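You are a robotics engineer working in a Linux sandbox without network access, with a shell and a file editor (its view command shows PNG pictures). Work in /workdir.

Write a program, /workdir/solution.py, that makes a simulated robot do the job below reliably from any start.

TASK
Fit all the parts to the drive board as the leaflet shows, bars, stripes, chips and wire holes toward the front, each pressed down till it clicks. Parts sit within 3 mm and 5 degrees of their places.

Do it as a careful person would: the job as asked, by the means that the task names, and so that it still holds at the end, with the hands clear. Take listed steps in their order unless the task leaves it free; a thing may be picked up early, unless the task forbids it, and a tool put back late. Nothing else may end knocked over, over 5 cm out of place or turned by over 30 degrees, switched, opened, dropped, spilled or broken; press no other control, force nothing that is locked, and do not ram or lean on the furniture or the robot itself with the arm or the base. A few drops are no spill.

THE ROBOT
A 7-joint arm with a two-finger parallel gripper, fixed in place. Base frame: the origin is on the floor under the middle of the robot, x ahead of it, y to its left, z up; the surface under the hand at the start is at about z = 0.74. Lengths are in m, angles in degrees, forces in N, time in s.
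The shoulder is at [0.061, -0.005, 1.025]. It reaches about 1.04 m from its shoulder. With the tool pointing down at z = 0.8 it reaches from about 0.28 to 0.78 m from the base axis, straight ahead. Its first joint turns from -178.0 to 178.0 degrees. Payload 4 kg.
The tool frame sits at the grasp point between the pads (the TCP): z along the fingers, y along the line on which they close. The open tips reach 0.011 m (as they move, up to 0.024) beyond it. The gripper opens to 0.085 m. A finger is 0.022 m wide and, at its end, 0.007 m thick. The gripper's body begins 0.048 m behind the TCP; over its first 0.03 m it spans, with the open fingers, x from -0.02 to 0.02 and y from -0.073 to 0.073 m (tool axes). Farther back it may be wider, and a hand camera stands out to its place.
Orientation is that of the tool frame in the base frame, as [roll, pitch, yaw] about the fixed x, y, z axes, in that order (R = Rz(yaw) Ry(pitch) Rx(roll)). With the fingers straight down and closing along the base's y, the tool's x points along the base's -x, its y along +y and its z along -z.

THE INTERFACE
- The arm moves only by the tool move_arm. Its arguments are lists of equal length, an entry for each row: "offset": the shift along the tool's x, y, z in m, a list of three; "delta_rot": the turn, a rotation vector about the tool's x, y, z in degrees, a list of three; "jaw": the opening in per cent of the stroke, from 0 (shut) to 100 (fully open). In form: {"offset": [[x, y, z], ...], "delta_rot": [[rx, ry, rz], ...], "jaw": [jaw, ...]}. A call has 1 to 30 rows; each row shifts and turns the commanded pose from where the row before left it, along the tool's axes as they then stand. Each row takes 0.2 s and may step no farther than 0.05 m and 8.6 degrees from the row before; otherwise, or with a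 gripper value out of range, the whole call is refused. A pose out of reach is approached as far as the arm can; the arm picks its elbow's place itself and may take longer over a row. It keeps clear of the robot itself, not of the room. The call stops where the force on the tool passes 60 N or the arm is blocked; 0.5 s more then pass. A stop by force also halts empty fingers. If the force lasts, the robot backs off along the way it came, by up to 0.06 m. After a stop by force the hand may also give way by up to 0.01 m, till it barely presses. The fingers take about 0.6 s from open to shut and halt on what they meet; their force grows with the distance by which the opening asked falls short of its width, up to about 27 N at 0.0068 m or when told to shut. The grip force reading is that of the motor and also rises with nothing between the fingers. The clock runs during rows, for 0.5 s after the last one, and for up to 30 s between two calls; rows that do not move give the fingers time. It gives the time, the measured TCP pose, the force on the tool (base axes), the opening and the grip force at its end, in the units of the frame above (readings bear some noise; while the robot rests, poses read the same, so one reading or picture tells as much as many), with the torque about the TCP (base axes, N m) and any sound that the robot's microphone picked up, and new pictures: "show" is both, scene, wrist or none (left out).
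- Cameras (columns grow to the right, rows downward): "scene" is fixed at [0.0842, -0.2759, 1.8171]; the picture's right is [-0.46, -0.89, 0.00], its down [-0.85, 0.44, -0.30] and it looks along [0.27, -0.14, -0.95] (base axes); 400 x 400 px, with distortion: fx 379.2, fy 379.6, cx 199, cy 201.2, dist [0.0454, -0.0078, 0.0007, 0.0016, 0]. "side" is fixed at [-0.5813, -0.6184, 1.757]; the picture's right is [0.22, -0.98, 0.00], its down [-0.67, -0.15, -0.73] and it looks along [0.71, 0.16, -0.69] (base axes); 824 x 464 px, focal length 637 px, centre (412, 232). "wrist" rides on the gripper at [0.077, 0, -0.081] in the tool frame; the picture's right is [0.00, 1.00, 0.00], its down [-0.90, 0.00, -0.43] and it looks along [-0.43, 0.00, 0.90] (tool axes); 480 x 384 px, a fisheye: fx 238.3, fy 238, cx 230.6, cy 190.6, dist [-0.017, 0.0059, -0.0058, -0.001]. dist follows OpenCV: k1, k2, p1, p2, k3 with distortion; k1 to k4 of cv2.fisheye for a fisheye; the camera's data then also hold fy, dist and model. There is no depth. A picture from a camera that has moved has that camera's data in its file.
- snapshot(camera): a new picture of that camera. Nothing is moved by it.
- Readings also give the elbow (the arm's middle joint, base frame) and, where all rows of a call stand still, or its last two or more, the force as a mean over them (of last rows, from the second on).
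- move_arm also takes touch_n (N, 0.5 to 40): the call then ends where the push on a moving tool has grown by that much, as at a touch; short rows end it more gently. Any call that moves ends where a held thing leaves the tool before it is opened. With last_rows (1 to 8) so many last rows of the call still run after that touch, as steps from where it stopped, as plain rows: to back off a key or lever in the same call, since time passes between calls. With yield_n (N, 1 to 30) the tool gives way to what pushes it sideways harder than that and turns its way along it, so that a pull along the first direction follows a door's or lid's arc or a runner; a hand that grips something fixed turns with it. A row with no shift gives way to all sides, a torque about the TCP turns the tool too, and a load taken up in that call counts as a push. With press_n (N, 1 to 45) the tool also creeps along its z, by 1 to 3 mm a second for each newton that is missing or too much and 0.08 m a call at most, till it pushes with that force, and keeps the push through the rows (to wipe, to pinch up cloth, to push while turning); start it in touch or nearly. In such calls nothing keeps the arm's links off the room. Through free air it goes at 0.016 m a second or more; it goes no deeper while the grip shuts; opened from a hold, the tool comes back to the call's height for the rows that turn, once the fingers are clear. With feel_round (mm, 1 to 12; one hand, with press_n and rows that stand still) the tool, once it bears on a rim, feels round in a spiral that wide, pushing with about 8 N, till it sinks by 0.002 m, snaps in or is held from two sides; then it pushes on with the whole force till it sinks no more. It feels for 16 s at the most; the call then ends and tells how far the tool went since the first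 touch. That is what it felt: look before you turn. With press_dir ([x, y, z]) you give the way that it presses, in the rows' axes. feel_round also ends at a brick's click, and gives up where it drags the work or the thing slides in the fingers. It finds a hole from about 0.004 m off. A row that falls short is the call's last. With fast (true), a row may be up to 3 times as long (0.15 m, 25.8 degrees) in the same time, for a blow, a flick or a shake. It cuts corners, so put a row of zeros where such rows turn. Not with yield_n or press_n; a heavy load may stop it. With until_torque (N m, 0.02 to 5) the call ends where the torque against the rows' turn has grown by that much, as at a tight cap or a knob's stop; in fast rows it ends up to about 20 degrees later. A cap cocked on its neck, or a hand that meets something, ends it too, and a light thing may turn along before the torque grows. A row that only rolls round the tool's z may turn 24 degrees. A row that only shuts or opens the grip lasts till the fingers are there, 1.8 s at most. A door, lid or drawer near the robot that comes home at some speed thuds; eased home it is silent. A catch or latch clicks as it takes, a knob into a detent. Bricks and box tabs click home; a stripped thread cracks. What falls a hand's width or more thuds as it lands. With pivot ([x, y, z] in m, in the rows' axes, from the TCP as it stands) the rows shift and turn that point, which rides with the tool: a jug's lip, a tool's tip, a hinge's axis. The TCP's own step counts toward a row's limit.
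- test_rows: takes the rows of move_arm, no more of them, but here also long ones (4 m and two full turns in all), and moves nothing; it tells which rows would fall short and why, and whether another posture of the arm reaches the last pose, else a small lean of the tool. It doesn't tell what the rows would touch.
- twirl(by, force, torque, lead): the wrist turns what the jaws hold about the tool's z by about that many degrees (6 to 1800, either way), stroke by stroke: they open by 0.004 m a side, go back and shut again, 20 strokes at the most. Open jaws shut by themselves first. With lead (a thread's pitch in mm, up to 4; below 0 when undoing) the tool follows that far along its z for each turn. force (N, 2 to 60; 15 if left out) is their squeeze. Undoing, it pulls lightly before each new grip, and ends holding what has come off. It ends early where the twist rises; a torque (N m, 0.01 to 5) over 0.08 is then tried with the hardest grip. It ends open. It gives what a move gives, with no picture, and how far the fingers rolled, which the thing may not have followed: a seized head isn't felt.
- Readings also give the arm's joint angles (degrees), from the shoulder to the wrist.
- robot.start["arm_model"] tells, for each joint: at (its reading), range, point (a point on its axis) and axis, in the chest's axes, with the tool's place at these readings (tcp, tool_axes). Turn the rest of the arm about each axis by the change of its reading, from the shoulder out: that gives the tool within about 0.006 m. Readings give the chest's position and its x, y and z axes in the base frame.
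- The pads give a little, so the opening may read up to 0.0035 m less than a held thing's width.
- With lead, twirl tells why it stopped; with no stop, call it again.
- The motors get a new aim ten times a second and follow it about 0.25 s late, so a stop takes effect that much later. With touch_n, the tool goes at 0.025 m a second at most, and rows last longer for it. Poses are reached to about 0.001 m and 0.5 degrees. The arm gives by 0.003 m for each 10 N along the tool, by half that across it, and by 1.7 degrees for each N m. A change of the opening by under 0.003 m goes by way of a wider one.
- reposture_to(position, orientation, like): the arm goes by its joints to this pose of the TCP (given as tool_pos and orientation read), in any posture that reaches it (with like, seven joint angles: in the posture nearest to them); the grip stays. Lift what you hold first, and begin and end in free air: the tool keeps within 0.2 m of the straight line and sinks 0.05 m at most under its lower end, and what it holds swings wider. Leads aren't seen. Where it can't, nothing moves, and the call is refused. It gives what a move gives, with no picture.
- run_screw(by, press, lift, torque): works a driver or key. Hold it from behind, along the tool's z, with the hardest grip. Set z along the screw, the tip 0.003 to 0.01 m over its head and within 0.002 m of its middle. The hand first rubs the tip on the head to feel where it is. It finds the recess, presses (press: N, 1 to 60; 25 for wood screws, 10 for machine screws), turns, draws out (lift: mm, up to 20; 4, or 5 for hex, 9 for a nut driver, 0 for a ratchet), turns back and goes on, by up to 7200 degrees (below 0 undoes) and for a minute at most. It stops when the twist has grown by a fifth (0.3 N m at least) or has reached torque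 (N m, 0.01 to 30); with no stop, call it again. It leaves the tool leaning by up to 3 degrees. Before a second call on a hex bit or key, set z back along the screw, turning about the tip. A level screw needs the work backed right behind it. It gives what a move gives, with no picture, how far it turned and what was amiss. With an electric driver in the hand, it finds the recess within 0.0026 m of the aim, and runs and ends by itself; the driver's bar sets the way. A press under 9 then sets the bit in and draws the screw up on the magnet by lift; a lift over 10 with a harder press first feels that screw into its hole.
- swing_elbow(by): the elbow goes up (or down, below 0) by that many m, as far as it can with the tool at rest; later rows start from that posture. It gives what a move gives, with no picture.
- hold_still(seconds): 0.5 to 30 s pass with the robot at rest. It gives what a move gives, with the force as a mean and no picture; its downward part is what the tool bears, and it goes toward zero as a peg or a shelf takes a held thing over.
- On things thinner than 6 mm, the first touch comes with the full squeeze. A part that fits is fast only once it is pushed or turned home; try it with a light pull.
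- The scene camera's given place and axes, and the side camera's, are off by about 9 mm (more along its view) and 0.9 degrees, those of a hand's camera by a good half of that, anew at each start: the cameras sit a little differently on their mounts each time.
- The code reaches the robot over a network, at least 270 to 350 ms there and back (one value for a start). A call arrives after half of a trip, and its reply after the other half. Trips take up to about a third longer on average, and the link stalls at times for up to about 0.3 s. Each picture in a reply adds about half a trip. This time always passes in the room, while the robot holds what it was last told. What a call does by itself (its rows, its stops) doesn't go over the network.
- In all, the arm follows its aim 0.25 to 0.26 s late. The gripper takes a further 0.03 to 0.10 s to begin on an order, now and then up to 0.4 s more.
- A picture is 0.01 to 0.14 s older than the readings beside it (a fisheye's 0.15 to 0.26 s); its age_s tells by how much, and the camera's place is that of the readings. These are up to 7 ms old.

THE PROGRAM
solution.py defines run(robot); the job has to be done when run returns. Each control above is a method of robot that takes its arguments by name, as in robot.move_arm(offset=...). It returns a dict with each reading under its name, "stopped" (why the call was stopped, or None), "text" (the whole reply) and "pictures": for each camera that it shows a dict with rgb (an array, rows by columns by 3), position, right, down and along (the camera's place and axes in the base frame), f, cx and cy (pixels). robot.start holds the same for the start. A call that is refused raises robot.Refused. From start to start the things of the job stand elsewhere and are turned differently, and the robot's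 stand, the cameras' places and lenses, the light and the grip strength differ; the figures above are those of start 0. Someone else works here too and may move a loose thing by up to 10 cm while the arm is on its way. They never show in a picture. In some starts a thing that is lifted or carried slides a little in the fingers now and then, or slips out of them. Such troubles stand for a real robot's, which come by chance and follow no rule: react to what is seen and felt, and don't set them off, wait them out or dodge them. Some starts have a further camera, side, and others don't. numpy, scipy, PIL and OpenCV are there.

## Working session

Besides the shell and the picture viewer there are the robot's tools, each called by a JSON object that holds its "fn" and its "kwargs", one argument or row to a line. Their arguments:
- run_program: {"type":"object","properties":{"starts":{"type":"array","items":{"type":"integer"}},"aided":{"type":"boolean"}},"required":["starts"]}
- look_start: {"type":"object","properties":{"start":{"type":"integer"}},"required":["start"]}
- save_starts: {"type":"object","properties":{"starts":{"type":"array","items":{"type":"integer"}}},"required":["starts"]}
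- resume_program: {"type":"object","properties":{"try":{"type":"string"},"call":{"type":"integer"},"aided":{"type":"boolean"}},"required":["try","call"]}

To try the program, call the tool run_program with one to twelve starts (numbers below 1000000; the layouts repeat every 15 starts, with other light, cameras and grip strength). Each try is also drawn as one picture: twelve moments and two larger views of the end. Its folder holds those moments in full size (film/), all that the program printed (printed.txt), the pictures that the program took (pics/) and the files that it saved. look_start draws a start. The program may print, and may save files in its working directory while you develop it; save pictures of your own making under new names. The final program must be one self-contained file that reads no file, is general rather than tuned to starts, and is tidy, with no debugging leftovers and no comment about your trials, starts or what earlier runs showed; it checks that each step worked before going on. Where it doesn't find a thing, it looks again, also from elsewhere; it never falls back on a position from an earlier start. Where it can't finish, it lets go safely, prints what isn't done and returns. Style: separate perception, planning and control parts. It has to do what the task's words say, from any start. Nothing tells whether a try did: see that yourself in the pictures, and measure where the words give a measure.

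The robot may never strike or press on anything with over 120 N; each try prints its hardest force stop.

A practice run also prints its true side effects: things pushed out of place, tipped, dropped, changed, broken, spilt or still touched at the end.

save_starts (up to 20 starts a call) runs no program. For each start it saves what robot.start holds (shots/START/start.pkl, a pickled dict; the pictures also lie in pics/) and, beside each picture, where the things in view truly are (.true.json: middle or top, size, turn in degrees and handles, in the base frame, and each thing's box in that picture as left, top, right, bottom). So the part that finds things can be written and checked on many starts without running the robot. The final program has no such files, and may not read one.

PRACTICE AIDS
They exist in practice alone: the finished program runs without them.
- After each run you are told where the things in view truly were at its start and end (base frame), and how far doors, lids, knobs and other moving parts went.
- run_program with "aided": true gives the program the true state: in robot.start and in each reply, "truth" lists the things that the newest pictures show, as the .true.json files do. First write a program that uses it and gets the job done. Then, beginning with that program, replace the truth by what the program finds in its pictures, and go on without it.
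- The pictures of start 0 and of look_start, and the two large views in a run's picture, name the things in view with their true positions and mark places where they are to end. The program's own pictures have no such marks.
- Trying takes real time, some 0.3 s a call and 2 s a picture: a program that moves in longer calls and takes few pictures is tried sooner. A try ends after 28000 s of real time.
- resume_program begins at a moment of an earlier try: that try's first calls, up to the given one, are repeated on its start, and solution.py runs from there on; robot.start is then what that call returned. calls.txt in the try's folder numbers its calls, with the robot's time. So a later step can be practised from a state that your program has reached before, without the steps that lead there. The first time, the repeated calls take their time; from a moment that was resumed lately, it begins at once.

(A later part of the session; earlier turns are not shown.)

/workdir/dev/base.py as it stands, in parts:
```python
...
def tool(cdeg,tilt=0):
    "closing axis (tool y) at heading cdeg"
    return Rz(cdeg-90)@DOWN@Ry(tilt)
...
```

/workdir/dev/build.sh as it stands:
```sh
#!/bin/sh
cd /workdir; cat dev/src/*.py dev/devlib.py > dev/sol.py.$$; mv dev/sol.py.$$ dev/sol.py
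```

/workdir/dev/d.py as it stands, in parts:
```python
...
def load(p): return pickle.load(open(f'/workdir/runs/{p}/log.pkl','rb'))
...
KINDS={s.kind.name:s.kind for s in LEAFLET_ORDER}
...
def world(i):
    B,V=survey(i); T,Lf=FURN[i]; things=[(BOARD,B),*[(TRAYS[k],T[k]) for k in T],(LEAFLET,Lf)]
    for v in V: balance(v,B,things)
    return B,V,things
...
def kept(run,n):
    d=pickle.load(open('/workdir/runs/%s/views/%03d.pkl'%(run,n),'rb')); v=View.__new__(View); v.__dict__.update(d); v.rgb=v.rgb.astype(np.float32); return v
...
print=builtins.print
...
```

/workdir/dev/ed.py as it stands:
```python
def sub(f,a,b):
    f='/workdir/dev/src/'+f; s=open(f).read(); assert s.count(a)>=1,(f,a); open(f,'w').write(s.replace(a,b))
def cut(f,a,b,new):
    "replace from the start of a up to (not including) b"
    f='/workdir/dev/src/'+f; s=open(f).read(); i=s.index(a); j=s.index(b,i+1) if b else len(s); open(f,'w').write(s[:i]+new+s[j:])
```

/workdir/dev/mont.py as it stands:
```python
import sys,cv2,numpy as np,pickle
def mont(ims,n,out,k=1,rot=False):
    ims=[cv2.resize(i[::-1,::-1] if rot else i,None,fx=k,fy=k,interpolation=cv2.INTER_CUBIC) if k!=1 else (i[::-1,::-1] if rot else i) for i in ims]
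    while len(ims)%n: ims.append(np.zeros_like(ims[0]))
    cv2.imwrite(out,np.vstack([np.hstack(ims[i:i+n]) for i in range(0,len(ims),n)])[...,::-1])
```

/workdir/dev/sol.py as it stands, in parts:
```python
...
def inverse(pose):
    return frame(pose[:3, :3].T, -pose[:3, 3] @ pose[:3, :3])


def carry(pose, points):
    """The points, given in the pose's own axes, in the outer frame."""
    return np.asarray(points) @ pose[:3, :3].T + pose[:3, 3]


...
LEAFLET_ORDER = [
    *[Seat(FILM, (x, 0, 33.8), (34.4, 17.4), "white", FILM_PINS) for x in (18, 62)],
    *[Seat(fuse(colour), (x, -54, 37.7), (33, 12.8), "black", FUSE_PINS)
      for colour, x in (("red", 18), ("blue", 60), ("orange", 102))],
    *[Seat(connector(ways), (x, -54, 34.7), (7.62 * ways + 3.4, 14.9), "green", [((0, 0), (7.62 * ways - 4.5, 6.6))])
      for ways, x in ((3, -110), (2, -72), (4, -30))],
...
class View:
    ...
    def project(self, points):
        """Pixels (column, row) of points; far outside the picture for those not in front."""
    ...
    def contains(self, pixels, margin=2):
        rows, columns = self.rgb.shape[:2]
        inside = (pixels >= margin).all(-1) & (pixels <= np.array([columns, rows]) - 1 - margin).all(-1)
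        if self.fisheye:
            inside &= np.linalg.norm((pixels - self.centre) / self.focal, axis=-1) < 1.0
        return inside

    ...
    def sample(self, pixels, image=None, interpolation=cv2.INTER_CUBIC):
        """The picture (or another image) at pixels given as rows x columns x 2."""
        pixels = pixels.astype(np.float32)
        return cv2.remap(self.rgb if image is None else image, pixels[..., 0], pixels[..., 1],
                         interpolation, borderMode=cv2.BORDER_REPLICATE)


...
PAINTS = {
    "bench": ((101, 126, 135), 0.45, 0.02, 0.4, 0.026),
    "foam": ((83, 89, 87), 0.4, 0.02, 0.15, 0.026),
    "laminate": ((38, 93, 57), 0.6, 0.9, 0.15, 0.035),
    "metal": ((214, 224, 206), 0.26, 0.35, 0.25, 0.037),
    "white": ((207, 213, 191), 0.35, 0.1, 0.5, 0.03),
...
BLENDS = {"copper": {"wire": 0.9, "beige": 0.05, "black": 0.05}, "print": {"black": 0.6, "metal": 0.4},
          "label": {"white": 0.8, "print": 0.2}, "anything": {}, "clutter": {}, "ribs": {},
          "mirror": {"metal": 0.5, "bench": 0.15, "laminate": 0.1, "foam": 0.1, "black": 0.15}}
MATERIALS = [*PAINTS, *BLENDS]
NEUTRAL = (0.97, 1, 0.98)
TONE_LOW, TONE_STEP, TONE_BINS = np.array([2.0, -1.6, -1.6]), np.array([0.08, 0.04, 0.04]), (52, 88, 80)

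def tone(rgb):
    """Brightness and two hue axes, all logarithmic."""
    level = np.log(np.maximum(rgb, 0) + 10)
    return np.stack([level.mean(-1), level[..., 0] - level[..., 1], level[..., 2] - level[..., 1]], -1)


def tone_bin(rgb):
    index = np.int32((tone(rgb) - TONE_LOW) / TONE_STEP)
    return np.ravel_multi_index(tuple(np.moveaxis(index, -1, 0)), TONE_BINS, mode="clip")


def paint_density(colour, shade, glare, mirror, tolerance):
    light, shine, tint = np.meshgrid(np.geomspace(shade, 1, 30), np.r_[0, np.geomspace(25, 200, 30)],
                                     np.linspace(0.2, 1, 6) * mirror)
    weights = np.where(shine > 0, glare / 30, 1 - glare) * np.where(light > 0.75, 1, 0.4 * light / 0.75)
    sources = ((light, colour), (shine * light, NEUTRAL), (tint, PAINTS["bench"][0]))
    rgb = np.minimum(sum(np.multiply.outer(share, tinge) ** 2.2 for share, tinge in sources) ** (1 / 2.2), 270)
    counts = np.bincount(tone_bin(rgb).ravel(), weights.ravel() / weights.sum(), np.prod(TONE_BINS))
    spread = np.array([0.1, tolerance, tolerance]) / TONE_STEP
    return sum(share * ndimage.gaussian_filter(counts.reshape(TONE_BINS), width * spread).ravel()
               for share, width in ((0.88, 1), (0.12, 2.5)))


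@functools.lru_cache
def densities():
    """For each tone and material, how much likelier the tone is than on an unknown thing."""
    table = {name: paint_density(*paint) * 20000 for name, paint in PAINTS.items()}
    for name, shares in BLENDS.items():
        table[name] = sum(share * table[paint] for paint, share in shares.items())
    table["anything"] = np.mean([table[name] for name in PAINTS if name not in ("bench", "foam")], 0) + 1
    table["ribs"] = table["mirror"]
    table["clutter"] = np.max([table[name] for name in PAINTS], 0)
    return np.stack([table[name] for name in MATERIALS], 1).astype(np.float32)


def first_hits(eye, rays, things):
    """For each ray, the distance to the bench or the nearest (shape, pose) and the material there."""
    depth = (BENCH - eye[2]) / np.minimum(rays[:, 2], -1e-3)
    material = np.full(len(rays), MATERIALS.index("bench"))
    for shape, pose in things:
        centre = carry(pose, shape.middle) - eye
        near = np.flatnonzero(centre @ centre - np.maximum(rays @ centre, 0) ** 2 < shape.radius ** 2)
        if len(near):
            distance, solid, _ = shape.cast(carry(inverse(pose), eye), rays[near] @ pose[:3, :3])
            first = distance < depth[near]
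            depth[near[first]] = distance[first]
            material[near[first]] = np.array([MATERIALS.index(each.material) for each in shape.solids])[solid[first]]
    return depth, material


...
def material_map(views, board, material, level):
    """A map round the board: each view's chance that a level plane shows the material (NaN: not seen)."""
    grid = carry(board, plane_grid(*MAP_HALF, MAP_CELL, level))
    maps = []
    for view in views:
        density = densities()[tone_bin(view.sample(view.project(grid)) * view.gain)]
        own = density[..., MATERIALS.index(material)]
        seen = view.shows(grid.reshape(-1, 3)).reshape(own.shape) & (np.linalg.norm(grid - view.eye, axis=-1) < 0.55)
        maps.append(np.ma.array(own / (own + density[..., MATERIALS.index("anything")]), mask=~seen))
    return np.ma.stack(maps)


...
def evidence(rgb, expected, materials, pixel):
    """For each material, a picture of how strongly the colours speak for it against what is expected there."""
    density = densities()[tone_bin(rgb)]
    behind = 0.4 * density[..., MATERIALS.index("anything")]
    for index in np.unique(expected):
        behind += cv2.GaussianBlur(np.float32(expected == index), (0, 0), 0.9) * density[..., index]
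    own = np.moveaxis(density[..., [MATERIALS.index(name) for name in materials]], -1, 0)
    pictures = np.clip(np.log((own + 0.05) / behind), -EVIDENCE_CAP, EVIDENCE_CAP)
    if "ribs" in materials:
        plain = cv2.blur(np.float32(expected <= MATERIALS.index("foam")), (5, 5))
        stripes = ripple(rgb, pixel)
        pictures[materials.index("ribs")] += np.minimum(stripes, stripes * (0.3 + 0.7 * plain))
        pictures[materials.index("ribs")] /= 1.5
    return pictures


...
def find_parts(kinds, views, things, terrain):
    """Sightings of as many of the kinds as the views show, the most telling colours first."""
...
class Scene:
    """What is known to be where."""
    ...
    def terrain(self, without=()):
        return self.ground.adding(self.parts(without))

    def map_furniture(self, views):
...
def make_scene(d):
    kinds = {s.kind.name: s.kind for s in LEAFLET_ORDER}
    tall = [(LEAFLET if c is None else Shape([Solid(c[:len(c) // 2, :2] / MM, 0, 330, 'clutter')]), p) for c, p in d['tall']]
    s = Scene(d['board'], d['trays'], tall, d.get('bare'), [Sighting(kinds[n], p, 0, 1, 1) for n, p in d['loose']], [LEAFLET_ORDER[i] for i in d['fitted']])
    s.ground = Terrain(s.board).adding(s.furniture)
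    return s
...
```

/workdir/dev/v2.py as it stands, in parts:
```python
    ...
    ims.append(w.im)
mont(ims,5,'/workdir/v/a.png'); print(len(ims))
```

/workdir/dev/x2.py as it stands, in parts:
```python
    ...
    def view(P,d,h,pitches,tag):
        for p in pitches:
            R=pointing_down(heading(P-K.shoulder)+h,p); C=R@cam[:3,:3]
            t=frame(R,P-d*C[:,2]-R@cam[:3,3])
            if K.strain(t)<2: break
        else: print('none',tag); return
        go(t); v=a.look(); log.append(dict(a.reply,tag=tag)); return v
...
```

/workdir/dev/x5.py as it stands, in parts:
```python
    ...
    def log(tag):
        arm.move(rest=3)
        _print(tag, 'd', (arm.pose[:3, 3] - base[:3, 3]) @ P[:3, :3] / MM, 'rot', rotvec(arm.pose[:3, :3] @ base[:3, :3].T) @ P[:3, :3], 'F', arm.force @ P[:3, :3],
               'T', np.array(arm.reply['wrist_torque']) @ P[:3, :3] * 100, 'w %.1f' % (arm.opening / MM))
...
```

```bash
cd /workdir/dev; cat > c1.py <<'E'
# labelled pixels per material from kept views
from d import *
import collections
OUT=collections.defaultdict(list)
def gather(v,things,tag):
    px=np.stack(np.meshgrid(np.arange(0,480),np.arange(0,384)),-1)
    rays=v.rays(px).reshape(-1,3)
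    depth,mat=first_hits(v.eye,rays,things+v.hand); depth=depth.reshape(384,480); mat=mat.reshape(384,480)
    own=np.zeros((384,480),int)
    hand=first_hits(v.eye,rays,v.hand)[0].reshape(384,480)<=depth+1e-9
    hand&=first_hits(v.eye,rays,v.hand)[1].reshape(384,480)!=0
    ok=v.contains(px,4)&(depth<0.36)&~(cv2.dilate(np.uint8(hand),np.ones((9,9)))>0)
    P=carry(inverse(things[0][1]),v.eye+rays*depth.reshape(-1,1)).reshape(384,480,3)
    ok&=(np.abs(P[...,0])<0.5)&(np.abs(P[...,1])<0.28)
    for m in np.unique(mat[ok]):
        k=3 if MATERIALS[m] not in('bench','foam','laminate') else 7
        sel=(cv2.erode(np.uint8(mat==m),np.ones((k,k)))>0)&ok
        c=v.rgb[sel]*v.gain
        if len(c):
            w=min(len(c),600); i=np.random.default_rng(0).choice(len(c),min(len(c),150),replace=False)
            OUT[MATERIALS[m]].append((tag,c[i],w/len(i)))
for run,last in (('014_start8',272),('014_start9',164),('014_start11',199),('014_start0',26)):
    S=pickle.load(open(f'/workdir/runs/{run}/state00.pkl','rb')); base=make_scene(S)
    for n in range(15,last,1 if last<30 else 2):
        v=kept(run,n); sc=v.scene
        th=base.furniture+[(LEAFLET_ORDER[i].kind.shape,sc['board']@LEAFLET_ORDER[i].pose) for i in sc['fitted']]+[(KINDS[a].shape,b) for a,b in sc['loose']]
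        if sc['load']: th.append((KINDS[sc['load'][0]].shape,v.tool@sc['load'][1]))
        gather(v,th,run)
F=pickle.load(open('/workdir/v/found.pkl','rb'))
for i in range(15):
    B,V,things=world(i)
    th=things+[(KINDS[f[0]].shape,f[1]) for f in F[i][0]]
    for v in V[::2]: gather(v,th,'s%d'%i)
pickle.dump(dict(OUT),open('/workdir/v/pix2.pkl','wb'))
print({k:len(x) for k,x in OUT.items()})
E
time python3 c1.py 2>&1 | tail -3 | cut -c1-600
```

```text
{'bench': 427, 'foam': 405, 'metal': 394, 'white': 361, 'black': 410, 'yellow': 247, 'navy': 91, 'maroon': 165, 'print': 216, 'green': 280, 'laminate': 309, 'blue': 158, 'purple': 136, 'clutter': 245, 'beige': 123, 'copper': 130, 'red': 156, 'brown': 276, 'ribs': 138, 'mirror': 171, 'orange': 167, 'label': 58}
real	1m32.753s
user	2m58.777s
sys	0m2.475s
```

```bash
cd /workdir/dev; cat > m7.py <<'E'
from d import *
import tracemalloc, functools, sol
peaks={}
def wrap(obj,name):
    f=getattr(obj,name)
    def g(*a,**k):
        c0,p0=tracemalloc.get_traced_memory(); tracemalloc.reset_peak()
        r=f(*a,**k); c1,p1=tracemalloc.get_traced_memory()
        peaks[name]=max(peaks.get(name,(0,0)),(round((p1-c0)/1e6),round((c1-c0)/1e6)))
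        return r
    setattr(obj,name,g)
for n in ('surface_samples','densities','colour_scores','ground_misfit','material_map','first_hits','match_rectangle','evidence','match_edges','facing_edges','contact','skin','fingers_fit'): wrap(sol,n)
wrap(sol.Terrain,'adding'); wrap(sol.Terrain,'lowest'); wrap(sol.Shape,'blocks'); wrap(sol.Kinematics,'postures')
tracemalloc.start()
run='014_start8'
S=pickle.load(open(f'/workdir/runs/{run}/state00.pkl','rb'))
V=[kept(run,i) for i in range(15)]
for v in V[:5]: v.pose=v.given@S['mount']
sc=Scene(S['board']); sc.map_furniture(V); kinds=[s.kind for s in LEAFLET_ORDER]
f=find_parts(kinds,V,sc.things(),sc.terrain())
print(peaks); print(tracemalloc.get_traced_memory())
for s in tracemalloc.take_snapshot().statistics('lineno')[:8]: print(s)
E
python3 m7.py 2>&1 | tail -12 | cut -c1-600; python3 -c "import threadpoolctl" ; env | grep -i thread
```

```text
{'adding': (41, 4), 'blocks': (32, 0), 'first_hits': (12, 1), 'densities': (173, 35), 'material_map': (72, 40), 'match_rectangle': (3, 0), 'facing_edges': (1, 0), 'match_edges': (2, 0), 'evidence': (13, 2), 'surface_samples': (50, 10), 'colour_scores': (121, 1), 'lowest': (19, 0), 'ground_misfit': (20, 0)}
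(167457573, 192985968)
/workdir/dev/sol.py:1030: size=86.4 MiB, count=420, average=211 KiB
/workdir/dev/sol.py:810: size=33.5 MiB, count=2, average=16.8 MiB
/workdir/dev/d.py:64: size=31.7 MiB, count=611, average=53.1 KiB
/workdir/dev/sol.py:928: size=4340 KiB, count=2, average=2170 KiB
/workdir/dev/m7.py:16: size=2222 KiB, count=405, average=5617 B
/workdir/dev/sol.py:223: size=905 KiB, count=331, average=2801 B
/workdir/dev/sol.py:237: size=140 KiB, count=2002, average=72 B
/workdir/dev/sol.py:222: size=106 KiB, count=1234, average=88 BTraceback (most recent call last):
  File "<string>", line 1, in <module>
    import threadpoolctl
ModuleNotFoundError: No module named 'threadpoolctl'
```

```bash
cd /workdir/dev; cat > c2.py <<'E'
from d import *
P=pickle.load(open('/workdir/v/pix2.pkl','rb'))
D=densities(); ims=[]
for name in PAINTS:
    src={'wire':'copper'}.get(name,name)
    c=np.vstack([x[1] for x in P[src]]); w=np.concatenate([np.full(len(x[1]),x[2]) for x in P[src]])
    d=D[tone_bin(c),MATERIALS.index(name)]; a=D[tone_bin(c),MATERIALS.index('anything')]
    t=tone(c); vol=D[:,MATERIALS.index(name)].reshape(TONE_BINS)
    print('%-9s n %6d mean llr %.2f  frac<0 %.2f'%(name,len(c),np.average(np.clip(np.log((d+.05)/a),-3,3),weights=w),np.average(d<a,weights=w)))
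    row=[]
    for ax in (1,2):
        idx=np.clip(np.int32((t-TONE_LOW)/TONE_STEP),0,np.array(TONE_BINS)-1)
        H=np.zeros((TONE_BINS[0],TONE_BINS[ax])); np.add.at(H,(idx[:,0],idx[:,ax]),w)
        M=vol.sum(3-ax)
        im=np.stack([(H/H.max())**.4,(M/M.max())**.4,0*H],-1)[::-1]*255
        row.append(cv2.resize(im,(160,156),interpolation=0))
    im=np.ascontiguousarray(np.hstack(row).astype(np.uint8)); cv2.putText(im,name,(2,12),0,.45,(255,255,255)); im[:,-1]=90; im[-1]=90; ims.append(im)
mont(ims,4,'/workdir/v/a.png')
E
python3 c2.py 2>&1 | tail -20
```

```text
bench     n  64050 mean llr 2.96  frac<0 0.01
foam      n  60107 mean llr 2.62  frac<0 0.03
laminate  n  43609 mean llr 1.50  frac<0 0.11
metal     n  55629 mean llr 1.22  frac<0 0.05
white     n  46289 mean llr 1.11  frac<0 0.21
beige     n  16403 mean llr 1.25  frac<0 0.10
black     n  59796 mean llr 0.51  frac<0 0.34
yellow    n  35115 mean llr 0.56  frac<0 0.36
red       n  21580 mean llr -0.51  frac<0 0.53
orange    n  22658 mean llr 0.03  frac<0 0.43
blue      n  21859 mean llr 0.11  frac<0 0.43
green     n  39582 mean llr 0.72  frac<0 0.30
navy      n  12630 mean llr 1.46  frac<0 0.09
brown     n  37012 mean llr 1.36  frac<0 0.15
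maroon    n  20056 mean llr -0.08  frac<0 0.48
purple    n  12895 mean llr 1.24  frac<0 0.16
wire      n  17852 mean llr 0.53  frac<0 0.30
```

View /workdir/v/a.png

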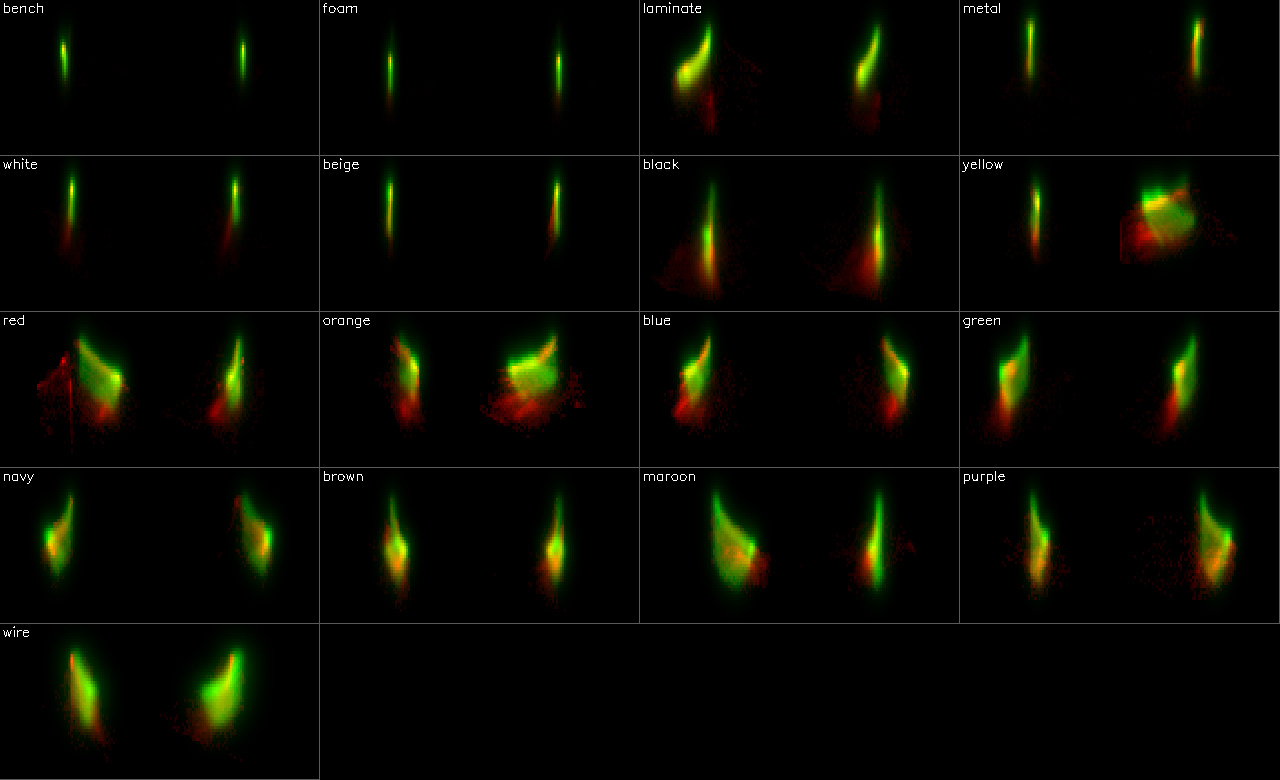

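```bash
cd /workdir/dev; python3 - <<'E'
from ed import *
cut('40_colour.py','def paint_density','def first_hits','''def paint_density(colour, shade, glare, mirror, tolerance):
    """How a paint's tones spread with light, with glare, and with the surface nearby that tints and mirrors in it."""
    light, shine, tint = np.meshgrid(np.geomspace(shade, 1, 30), np.r_[0, np.geomspace(25, 200, 24)],
                                     np.linspace(0, 1, 6) * mirror)
    weights = np.where(shine > 0, glare / 24, 1 - glare) * np.where(light > 0.75, 1, 0.4 * light / 0.75)
    counts = np.zeros(np.prod(TONE_BINS))
    for name, share in SURROUNDINGS.items():
        near = np.array(PAINTS[name][0])
        lit = np.multiply.outer(light, colour) * (near / near[1]) ** (BOUNCE * (1 - light[..., None]))
        sources = lit, np.multiply.outer(shine * light, NEUTRAL), np.multiply.outer(tint, near)
        rgb = np.minimum(sum(source ** 2.2 for source in sources) ** (1 / 2.2), 270)
        counts += np.bincount(tone_bin(rgb).ravel(), share * weights.ravel() / weights.sum(), len(counts))
    spread = np.array([0.1, tolerance, tolerance]) / TONE_STEP
    return sum(share * ndimage.gaussian_filter(np.float32(counts.reshape(TONE_BINS)), width * spread).ravel()
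               for share, width in ((0.88, 1), (0.12, 2.5)))


@functools.lru_cache
def densities():
    """For each material and tone, how much likelier the tone is than on an unknown thing."""
    table = np.zeros((len(MATERIALS), np.prod(TONE_BINS)), np.float32)
    rows, painted = dict(zip(MATERIALS, table)), table[:len(PAINTS)]
    for name, paint in PAINTS.items():
        rows[name] += paint_density(*paint) * 20000
    for name, shares in BLENDS.items():
        rows[name] += sum(share * rows[other] for other, share in shares.items())
    rows["anything"] += painted[2:].mean(0) + 1
    rows["clutter"] += painted.max(0)
    return table


''')
sub('40_colour.py','''"anything": {}, "clutter": {}, "ribs": {},
          "mirror": {"metal": 0.5, "bench": 0.15, "laminate": 0.1, "foam": 0.1, "black": 0.15}}''','''"anything": {}, "clutter": {},
          "mirror": {"metal": 0.5, "bench": 0.15, "laminate": 0.1, "foam": 0.1, "black": 0.15}, "ribs": {"mirror": 1}}''')
sub('40_colour.py','NEUTRAL = (0.97, 1, 0.98)\n','NEUTRAL, BOUNCE = (0.97, 1, 0.98), 0.35\nSURROUNDINGS = {"bench": 0.55, "foam": 0.2, "laminate": 0.25}\n')
sub('45_furniture.py','''        density = densities()[tone_bin(view.sample(view.project(grid)) * view.gain)]
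        own = density[..., MATERIALS.index(material)]
''','''        tones = tone_bin(view.sample(view.project(grid)) * view.gain)
        own, other = (densities()[MATERIALS.index(name), tones] for name in (material, "anything"))
''')
sub('45_furniture.py','own / (own + density[..., MATERIALS.index("anything")])','own / (own + other)')
sub('50_parts.py','''    density = densities()[tone_bin(rgb)]
    behind = 0.4 * density[..., MATERIALS.index("anything")]
    for index in np.unique(expected):
        behind += cv2.GaussianBlur(np.float32(expected == index), (0, 0), 0.9) * density[..., index]
    own = np.moveaxis(density[..., [MATERIALS.index(name) for name in materials]], -1, 0)
''','''    table, tones = densities(), tone_bin(rgb)
    behind = 0.4 * table[MATERIALS.index("anything"), tones]
    for index in np.unique(expected):
        behind += cv2.GaussianBlur(np.float32(expected == index), (0, 0), 0.9) * table[index, tones]
    own = np.array([table[MATERIALS.index(name), tones] for name in materials])
''')
E
cat > c3.py <<'E'
from d import *
import sol
from scipy.optimize import minimize
P=pickle.load(open('/workdir/v/pix2.pkl','rb'))
def data(name):
    src={'wire':'copper'}.get(name,name); L=[x for x in P[src] if not (name=='red' and x[0]=='014_start9')]
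    c=np.vstack([x[1] for x in L]); w=np.concatenate([np.full(len(x[1]),x[2]**0.7) for x in L]); s=np.concatenate([np.full(len(x[1]),x[0][0]=='s') for x in L])
    w=np.where(s,0.45*w/w[s].sum(),0.55*w/w[~s].sum()); return tone_bin(c),w
def ll(p,b,w): return w@np.log(paint_density(*p)[b]*20000+0.3)
def unpack(x): return (np.exp(x[:3]),np.exp(x[3]),1/(1+np.exp(-x[4])),np.exp(x[5]),np.exp(x[6]))
names=sys.argv[2:]; sol.BOUNCE=float(sys.argv[1])
for name in names:
    b,w=data(name); p=PAINTS[name]
    x0=np.r_[np.log(p[0]),np.log(p[1]*.7),np.log(p[2]/(1-p[2])),np.log(p[3]),np.log(p[4])]
    sim=np.vstack([x0,x0+np.diag([.08,.08,.08,-.4,.7,-.4,.25])])
    r=minimize(lambda x:-ll(unpack(x),b,w),x0,method='Nelder-Mead',options=dict(initial_simplex=sim,maxfev=260))
    q=unpack(r.x); print('    "%s": ((%.0f, %.0f, %.0f), %.2f, %.2f, %.2f, %.3f),'%(name,*q[0],*q[1:]),'# %.2f -> %.2f'%(ll(p,b,w),-r.fun),flush=True)
E
export OPENBLAS_NUM_THREADS=1; (python3 c3.py 0.2 yellow red maroon black > /tmp/a.txt 2>&1 &  python3 c3.py 0.5 yellow red maroon black > /tmp/b.txt 2>&1; wait); cat /tmp/a.txt /tmp/b.txt | tail -12 | cut -c1-150
```

```text
    "yellow": ((227, 202, 49), 0.25, 0.80, 0.45, 0.019), # 2.07 -> 2.30
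    "red": ((176, 55, 41), 0.37, 0.72, 0.23, 0.025), # 2.00 -> 2.05
    "maroon": ((89, 35, 27), 0.50, 0.46, 0.05, 0.087), # 1.58 -> 1.85
    "black": ((52, 54, 49), 0.09, 0.12, 0.20, 0.037), # 2.08 -> 2.56
    "yellow": ((219, 193, 41), 0.26, 0.68, 0.43, 0.012), # 1.92 -> 2.27
    "red": ((177, 55, 41), 0.41, 0.68, 0.22, 0.024), # 2.02 -> 2.09
    "maroon": ((93, 38, 31), 0.50, 0.34, 0.04, 0.089), # 1.61 -> 1.89
    "black": ((52, 53, 48), 0.10, 0.18, 0.18, 0.040), # 1.95 -> 2.50
```

```bash
cd /workdir/dev; python3 - <<'E'
from ed import *
cut('40_colour.py','def paint_density','@functools.lru_cache\ndef densities','''def paint_density(colour, shade, glare, mirror, tolerance, count=40000):
    """How a paint's tones spread with light and glare, with the surface nearby, and from camera to camera."""
    random = np.random.default_rng(0)
    sunny, glaring, dimming, shining, mirroring = random.random((5, count, 1))
    near = np.array([PAINTS[name][0] for name in random.choice(list(SURROUNDINGS), 100, p=list(SURROUNDINGS.values()))])
    near = np.resize(near, (count, 3))
    light = np.where(sunny < SUNNY, 0.75, shade) ** dimming
    sources = (light * colour * (near / near[:, 1:2]) ** (BOUNCE * (1 - light)),
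               light * NEUTRAL * 25 * 8 ** shining * (glaring < glare), near * mirror * mirroring)
    rgb = sum(source ** 2.2 for source in sources) ** (1 / 2.2)
    grey = rgb.mean(1, keepdims=True)
    rgb = grey + (rgb - grey) * random.normal(1, VIVID, (count, 1)) + random.normal(0, GRAIN, (count, 3))
    counts = np.float32(np.bincount(tone_bin(np.minimum(rgb, 270)), minlength=np.prod(TONE_BINS)).reshape(TONE_BINS))
    spread = np.array([0.1, tolerance, tolerance]) / TONE_STEP
    return sum(share / count * ndimage.gaussian_filter(counts, width * spread, truncate=3).ravel()
               for share, width in ((0.85, 1), (0.15, 3)))


''')
sub('40_colour.py','NEUTRAL, BOUNCE = (0.97, 1, 0.98), 0.35\n','NEUTRAL, BOUNCE, SUNNY, VIVID, GRAIN = (0.97, 1, 0.98), 0.35, 0.35, 0.06, 1.2\n')
E
python3 - <<'E'
s=open('c3.py').read().replace('+0.3)','+0.04)').replace('names=sys.argv[2:]; sol.BOUNCE=float(sys.argv[1])','names=sys.argv[2:]; sol.BOUNCE,sol.SUNNY,sol.VIVID,sol.GRAIN=eval(sys.argv[1]); print(sys.argv[1])').replace('maxfev=260','maxfev=160')
open('c3.py','w').write(s)
E
export OPENBLAS_NUM_THREADS=1; sh build.sh; N="yellow orange maroon black green"; time ( (python3 c3.py .35,.35,.06,1.2 $N; python3 c3.py .35,.35,.11,1.2 $N ) > /tmp/a.txt 2>&1 &  (python3 c3.py .7,.35,.06,1.2 $N; python3 c3.py .35,.2,.06,2.2 $N )> /tmp/b.txt 2>&1; wait); cat /tmp/a.txt /tmp/b.txt | tail -24 | cut -c1-150
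```

```text
.35,.35,.06,1.2
    "yellow": ((228, 202, 46), 0.22, 0.92, 0.10, 0.006), # 1.91 -> 2.27
    "orange": ((207, 121, 42), 0.21, 0.62, 0.04, 0.025), # 1.47 -> 1.89
    "maroon": ((99, 38, 31), 0.47, 0.47, 0.04, 0.050), # 1.39 -> 1.76
    "black": ((51, 52, 47), 0.17, 0.13, 0.25, 0.017), # 1.95 -> 2.39
    "green": ((78, 144, 89), 0.25, 0.26, 0.05, 0.026), # 1.95 -> 2.36
.35,.35,.11,1.2
    "yellow": ((211, 188, 58), 0.24, 0.52, 0.02, 0.005), # 2.01 -> 2.47
    "orange": ((205, 120, 43), 0.23, 0.57, 0.06, 0.023), # 1.45 -> 1.91
    "maroon": ((94, 39, 32), 0.50, 0.30, 0.01, 0.061), # 1.41 -> 1.87
    "black": ((54, 55, 50), 0.16, 0.12, 0.23, 0.021), # 1.95 -> 2.37
    "green": ((82, 148, 92), 0.23, 0.06, 0.04, 0.025), # 1.94 -> 2.47
.7,.35,.06,1.2
    "yellow": ((208, 183, 44), 0.28, 0.47, 0.47, 0.008), # 1.73 -> 2.30
    "orange": ((203, 116, 38), 0.22, 0.61, 0.05, 0.024), # 1.36 -> 1.76
    "maroon": ((96, 37, 30), 0.52, 0.41, 0.03, 0.062), # 1.37 -> 1.81
    "black": ((46, 48, 43), 0.21, 0.18, 0.04, 0.027), # 1.83 -> 2.34
    "green": ((84, 144, 93), 0.23, 0.32, 0.18, 0.018), # 1.90 -> 2.32
.35,.2,.06,2.2
    "yellow": ((210, 186, 31), 0.25, 1.00, 0.10, 0.005), # 1.91 -> 2.33
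    "orange": ((205, 119, 40), 0.23, 0.59, 0.08, 0.014), # 1.41 -> 1.81
    "maroon": ((100, 38, 30), 0.47, 0.53, 0.03, 0.046), # 1.33 -> 1.77
    "black": ((46, 49, 45), 0.22, 0.20, 0.01, 0.004), # 1.97 -> 2.34
    "green": ((81, 148, 92), 0.23, 0.22, 0.02, 0.012), # 2.01 -> 2.49
real	0m36.683s
user	1m0.341s
sys	0m8.541s
```

```bash
cd /workdir && wc -l dev/src/* && ls dev
```

```text
    17 dev/src/00_head.py
   240 dev/src/10_geometry.py
   210 dev/src/20_catalogue.py
   155 dev/src/30_views.py
   119 dev/src/35_board.py
   105 dev/src/40_colour.py
   126 dev/src/45_furniture.py
   367 dev/src/50_parts.py
    41 dev/src/55_scene.py
   110 dev/src/60_kinematics.py
   279 dev/src/70_grasps.py
    46 dev/src/75_routes.py
   122 dev/src/80_arm.py
   388 dev/src/85_job.py
  2325 total
a1.py
ba0.py
ba1.py
ba2.py
base.py
build.sh
c1.py
c2.py
c3.py
camu.py
crop.py
d.py
devlib.py
ed.py
ex1.py
fitc.py
gt.py
h1.py
h2.py
m1.py
m2.py
m3.py
m4.py
m5.py
m6.py
m7.py
meas.py
mk.sh
mont.py
p1.py
p2.py
pl.py
px.py
q1.py
q2.py
q3.py
q4.py
q5.py
s2.py
sol.py
src
sumrun.py
t1.py
t2.py
t3.py
t4.py
t5.py
t6.py
t7.py
t8.py
t9.py
v1.py
v2.py
x1.py
x2.py
x3.py
x4.py
x5.py
```

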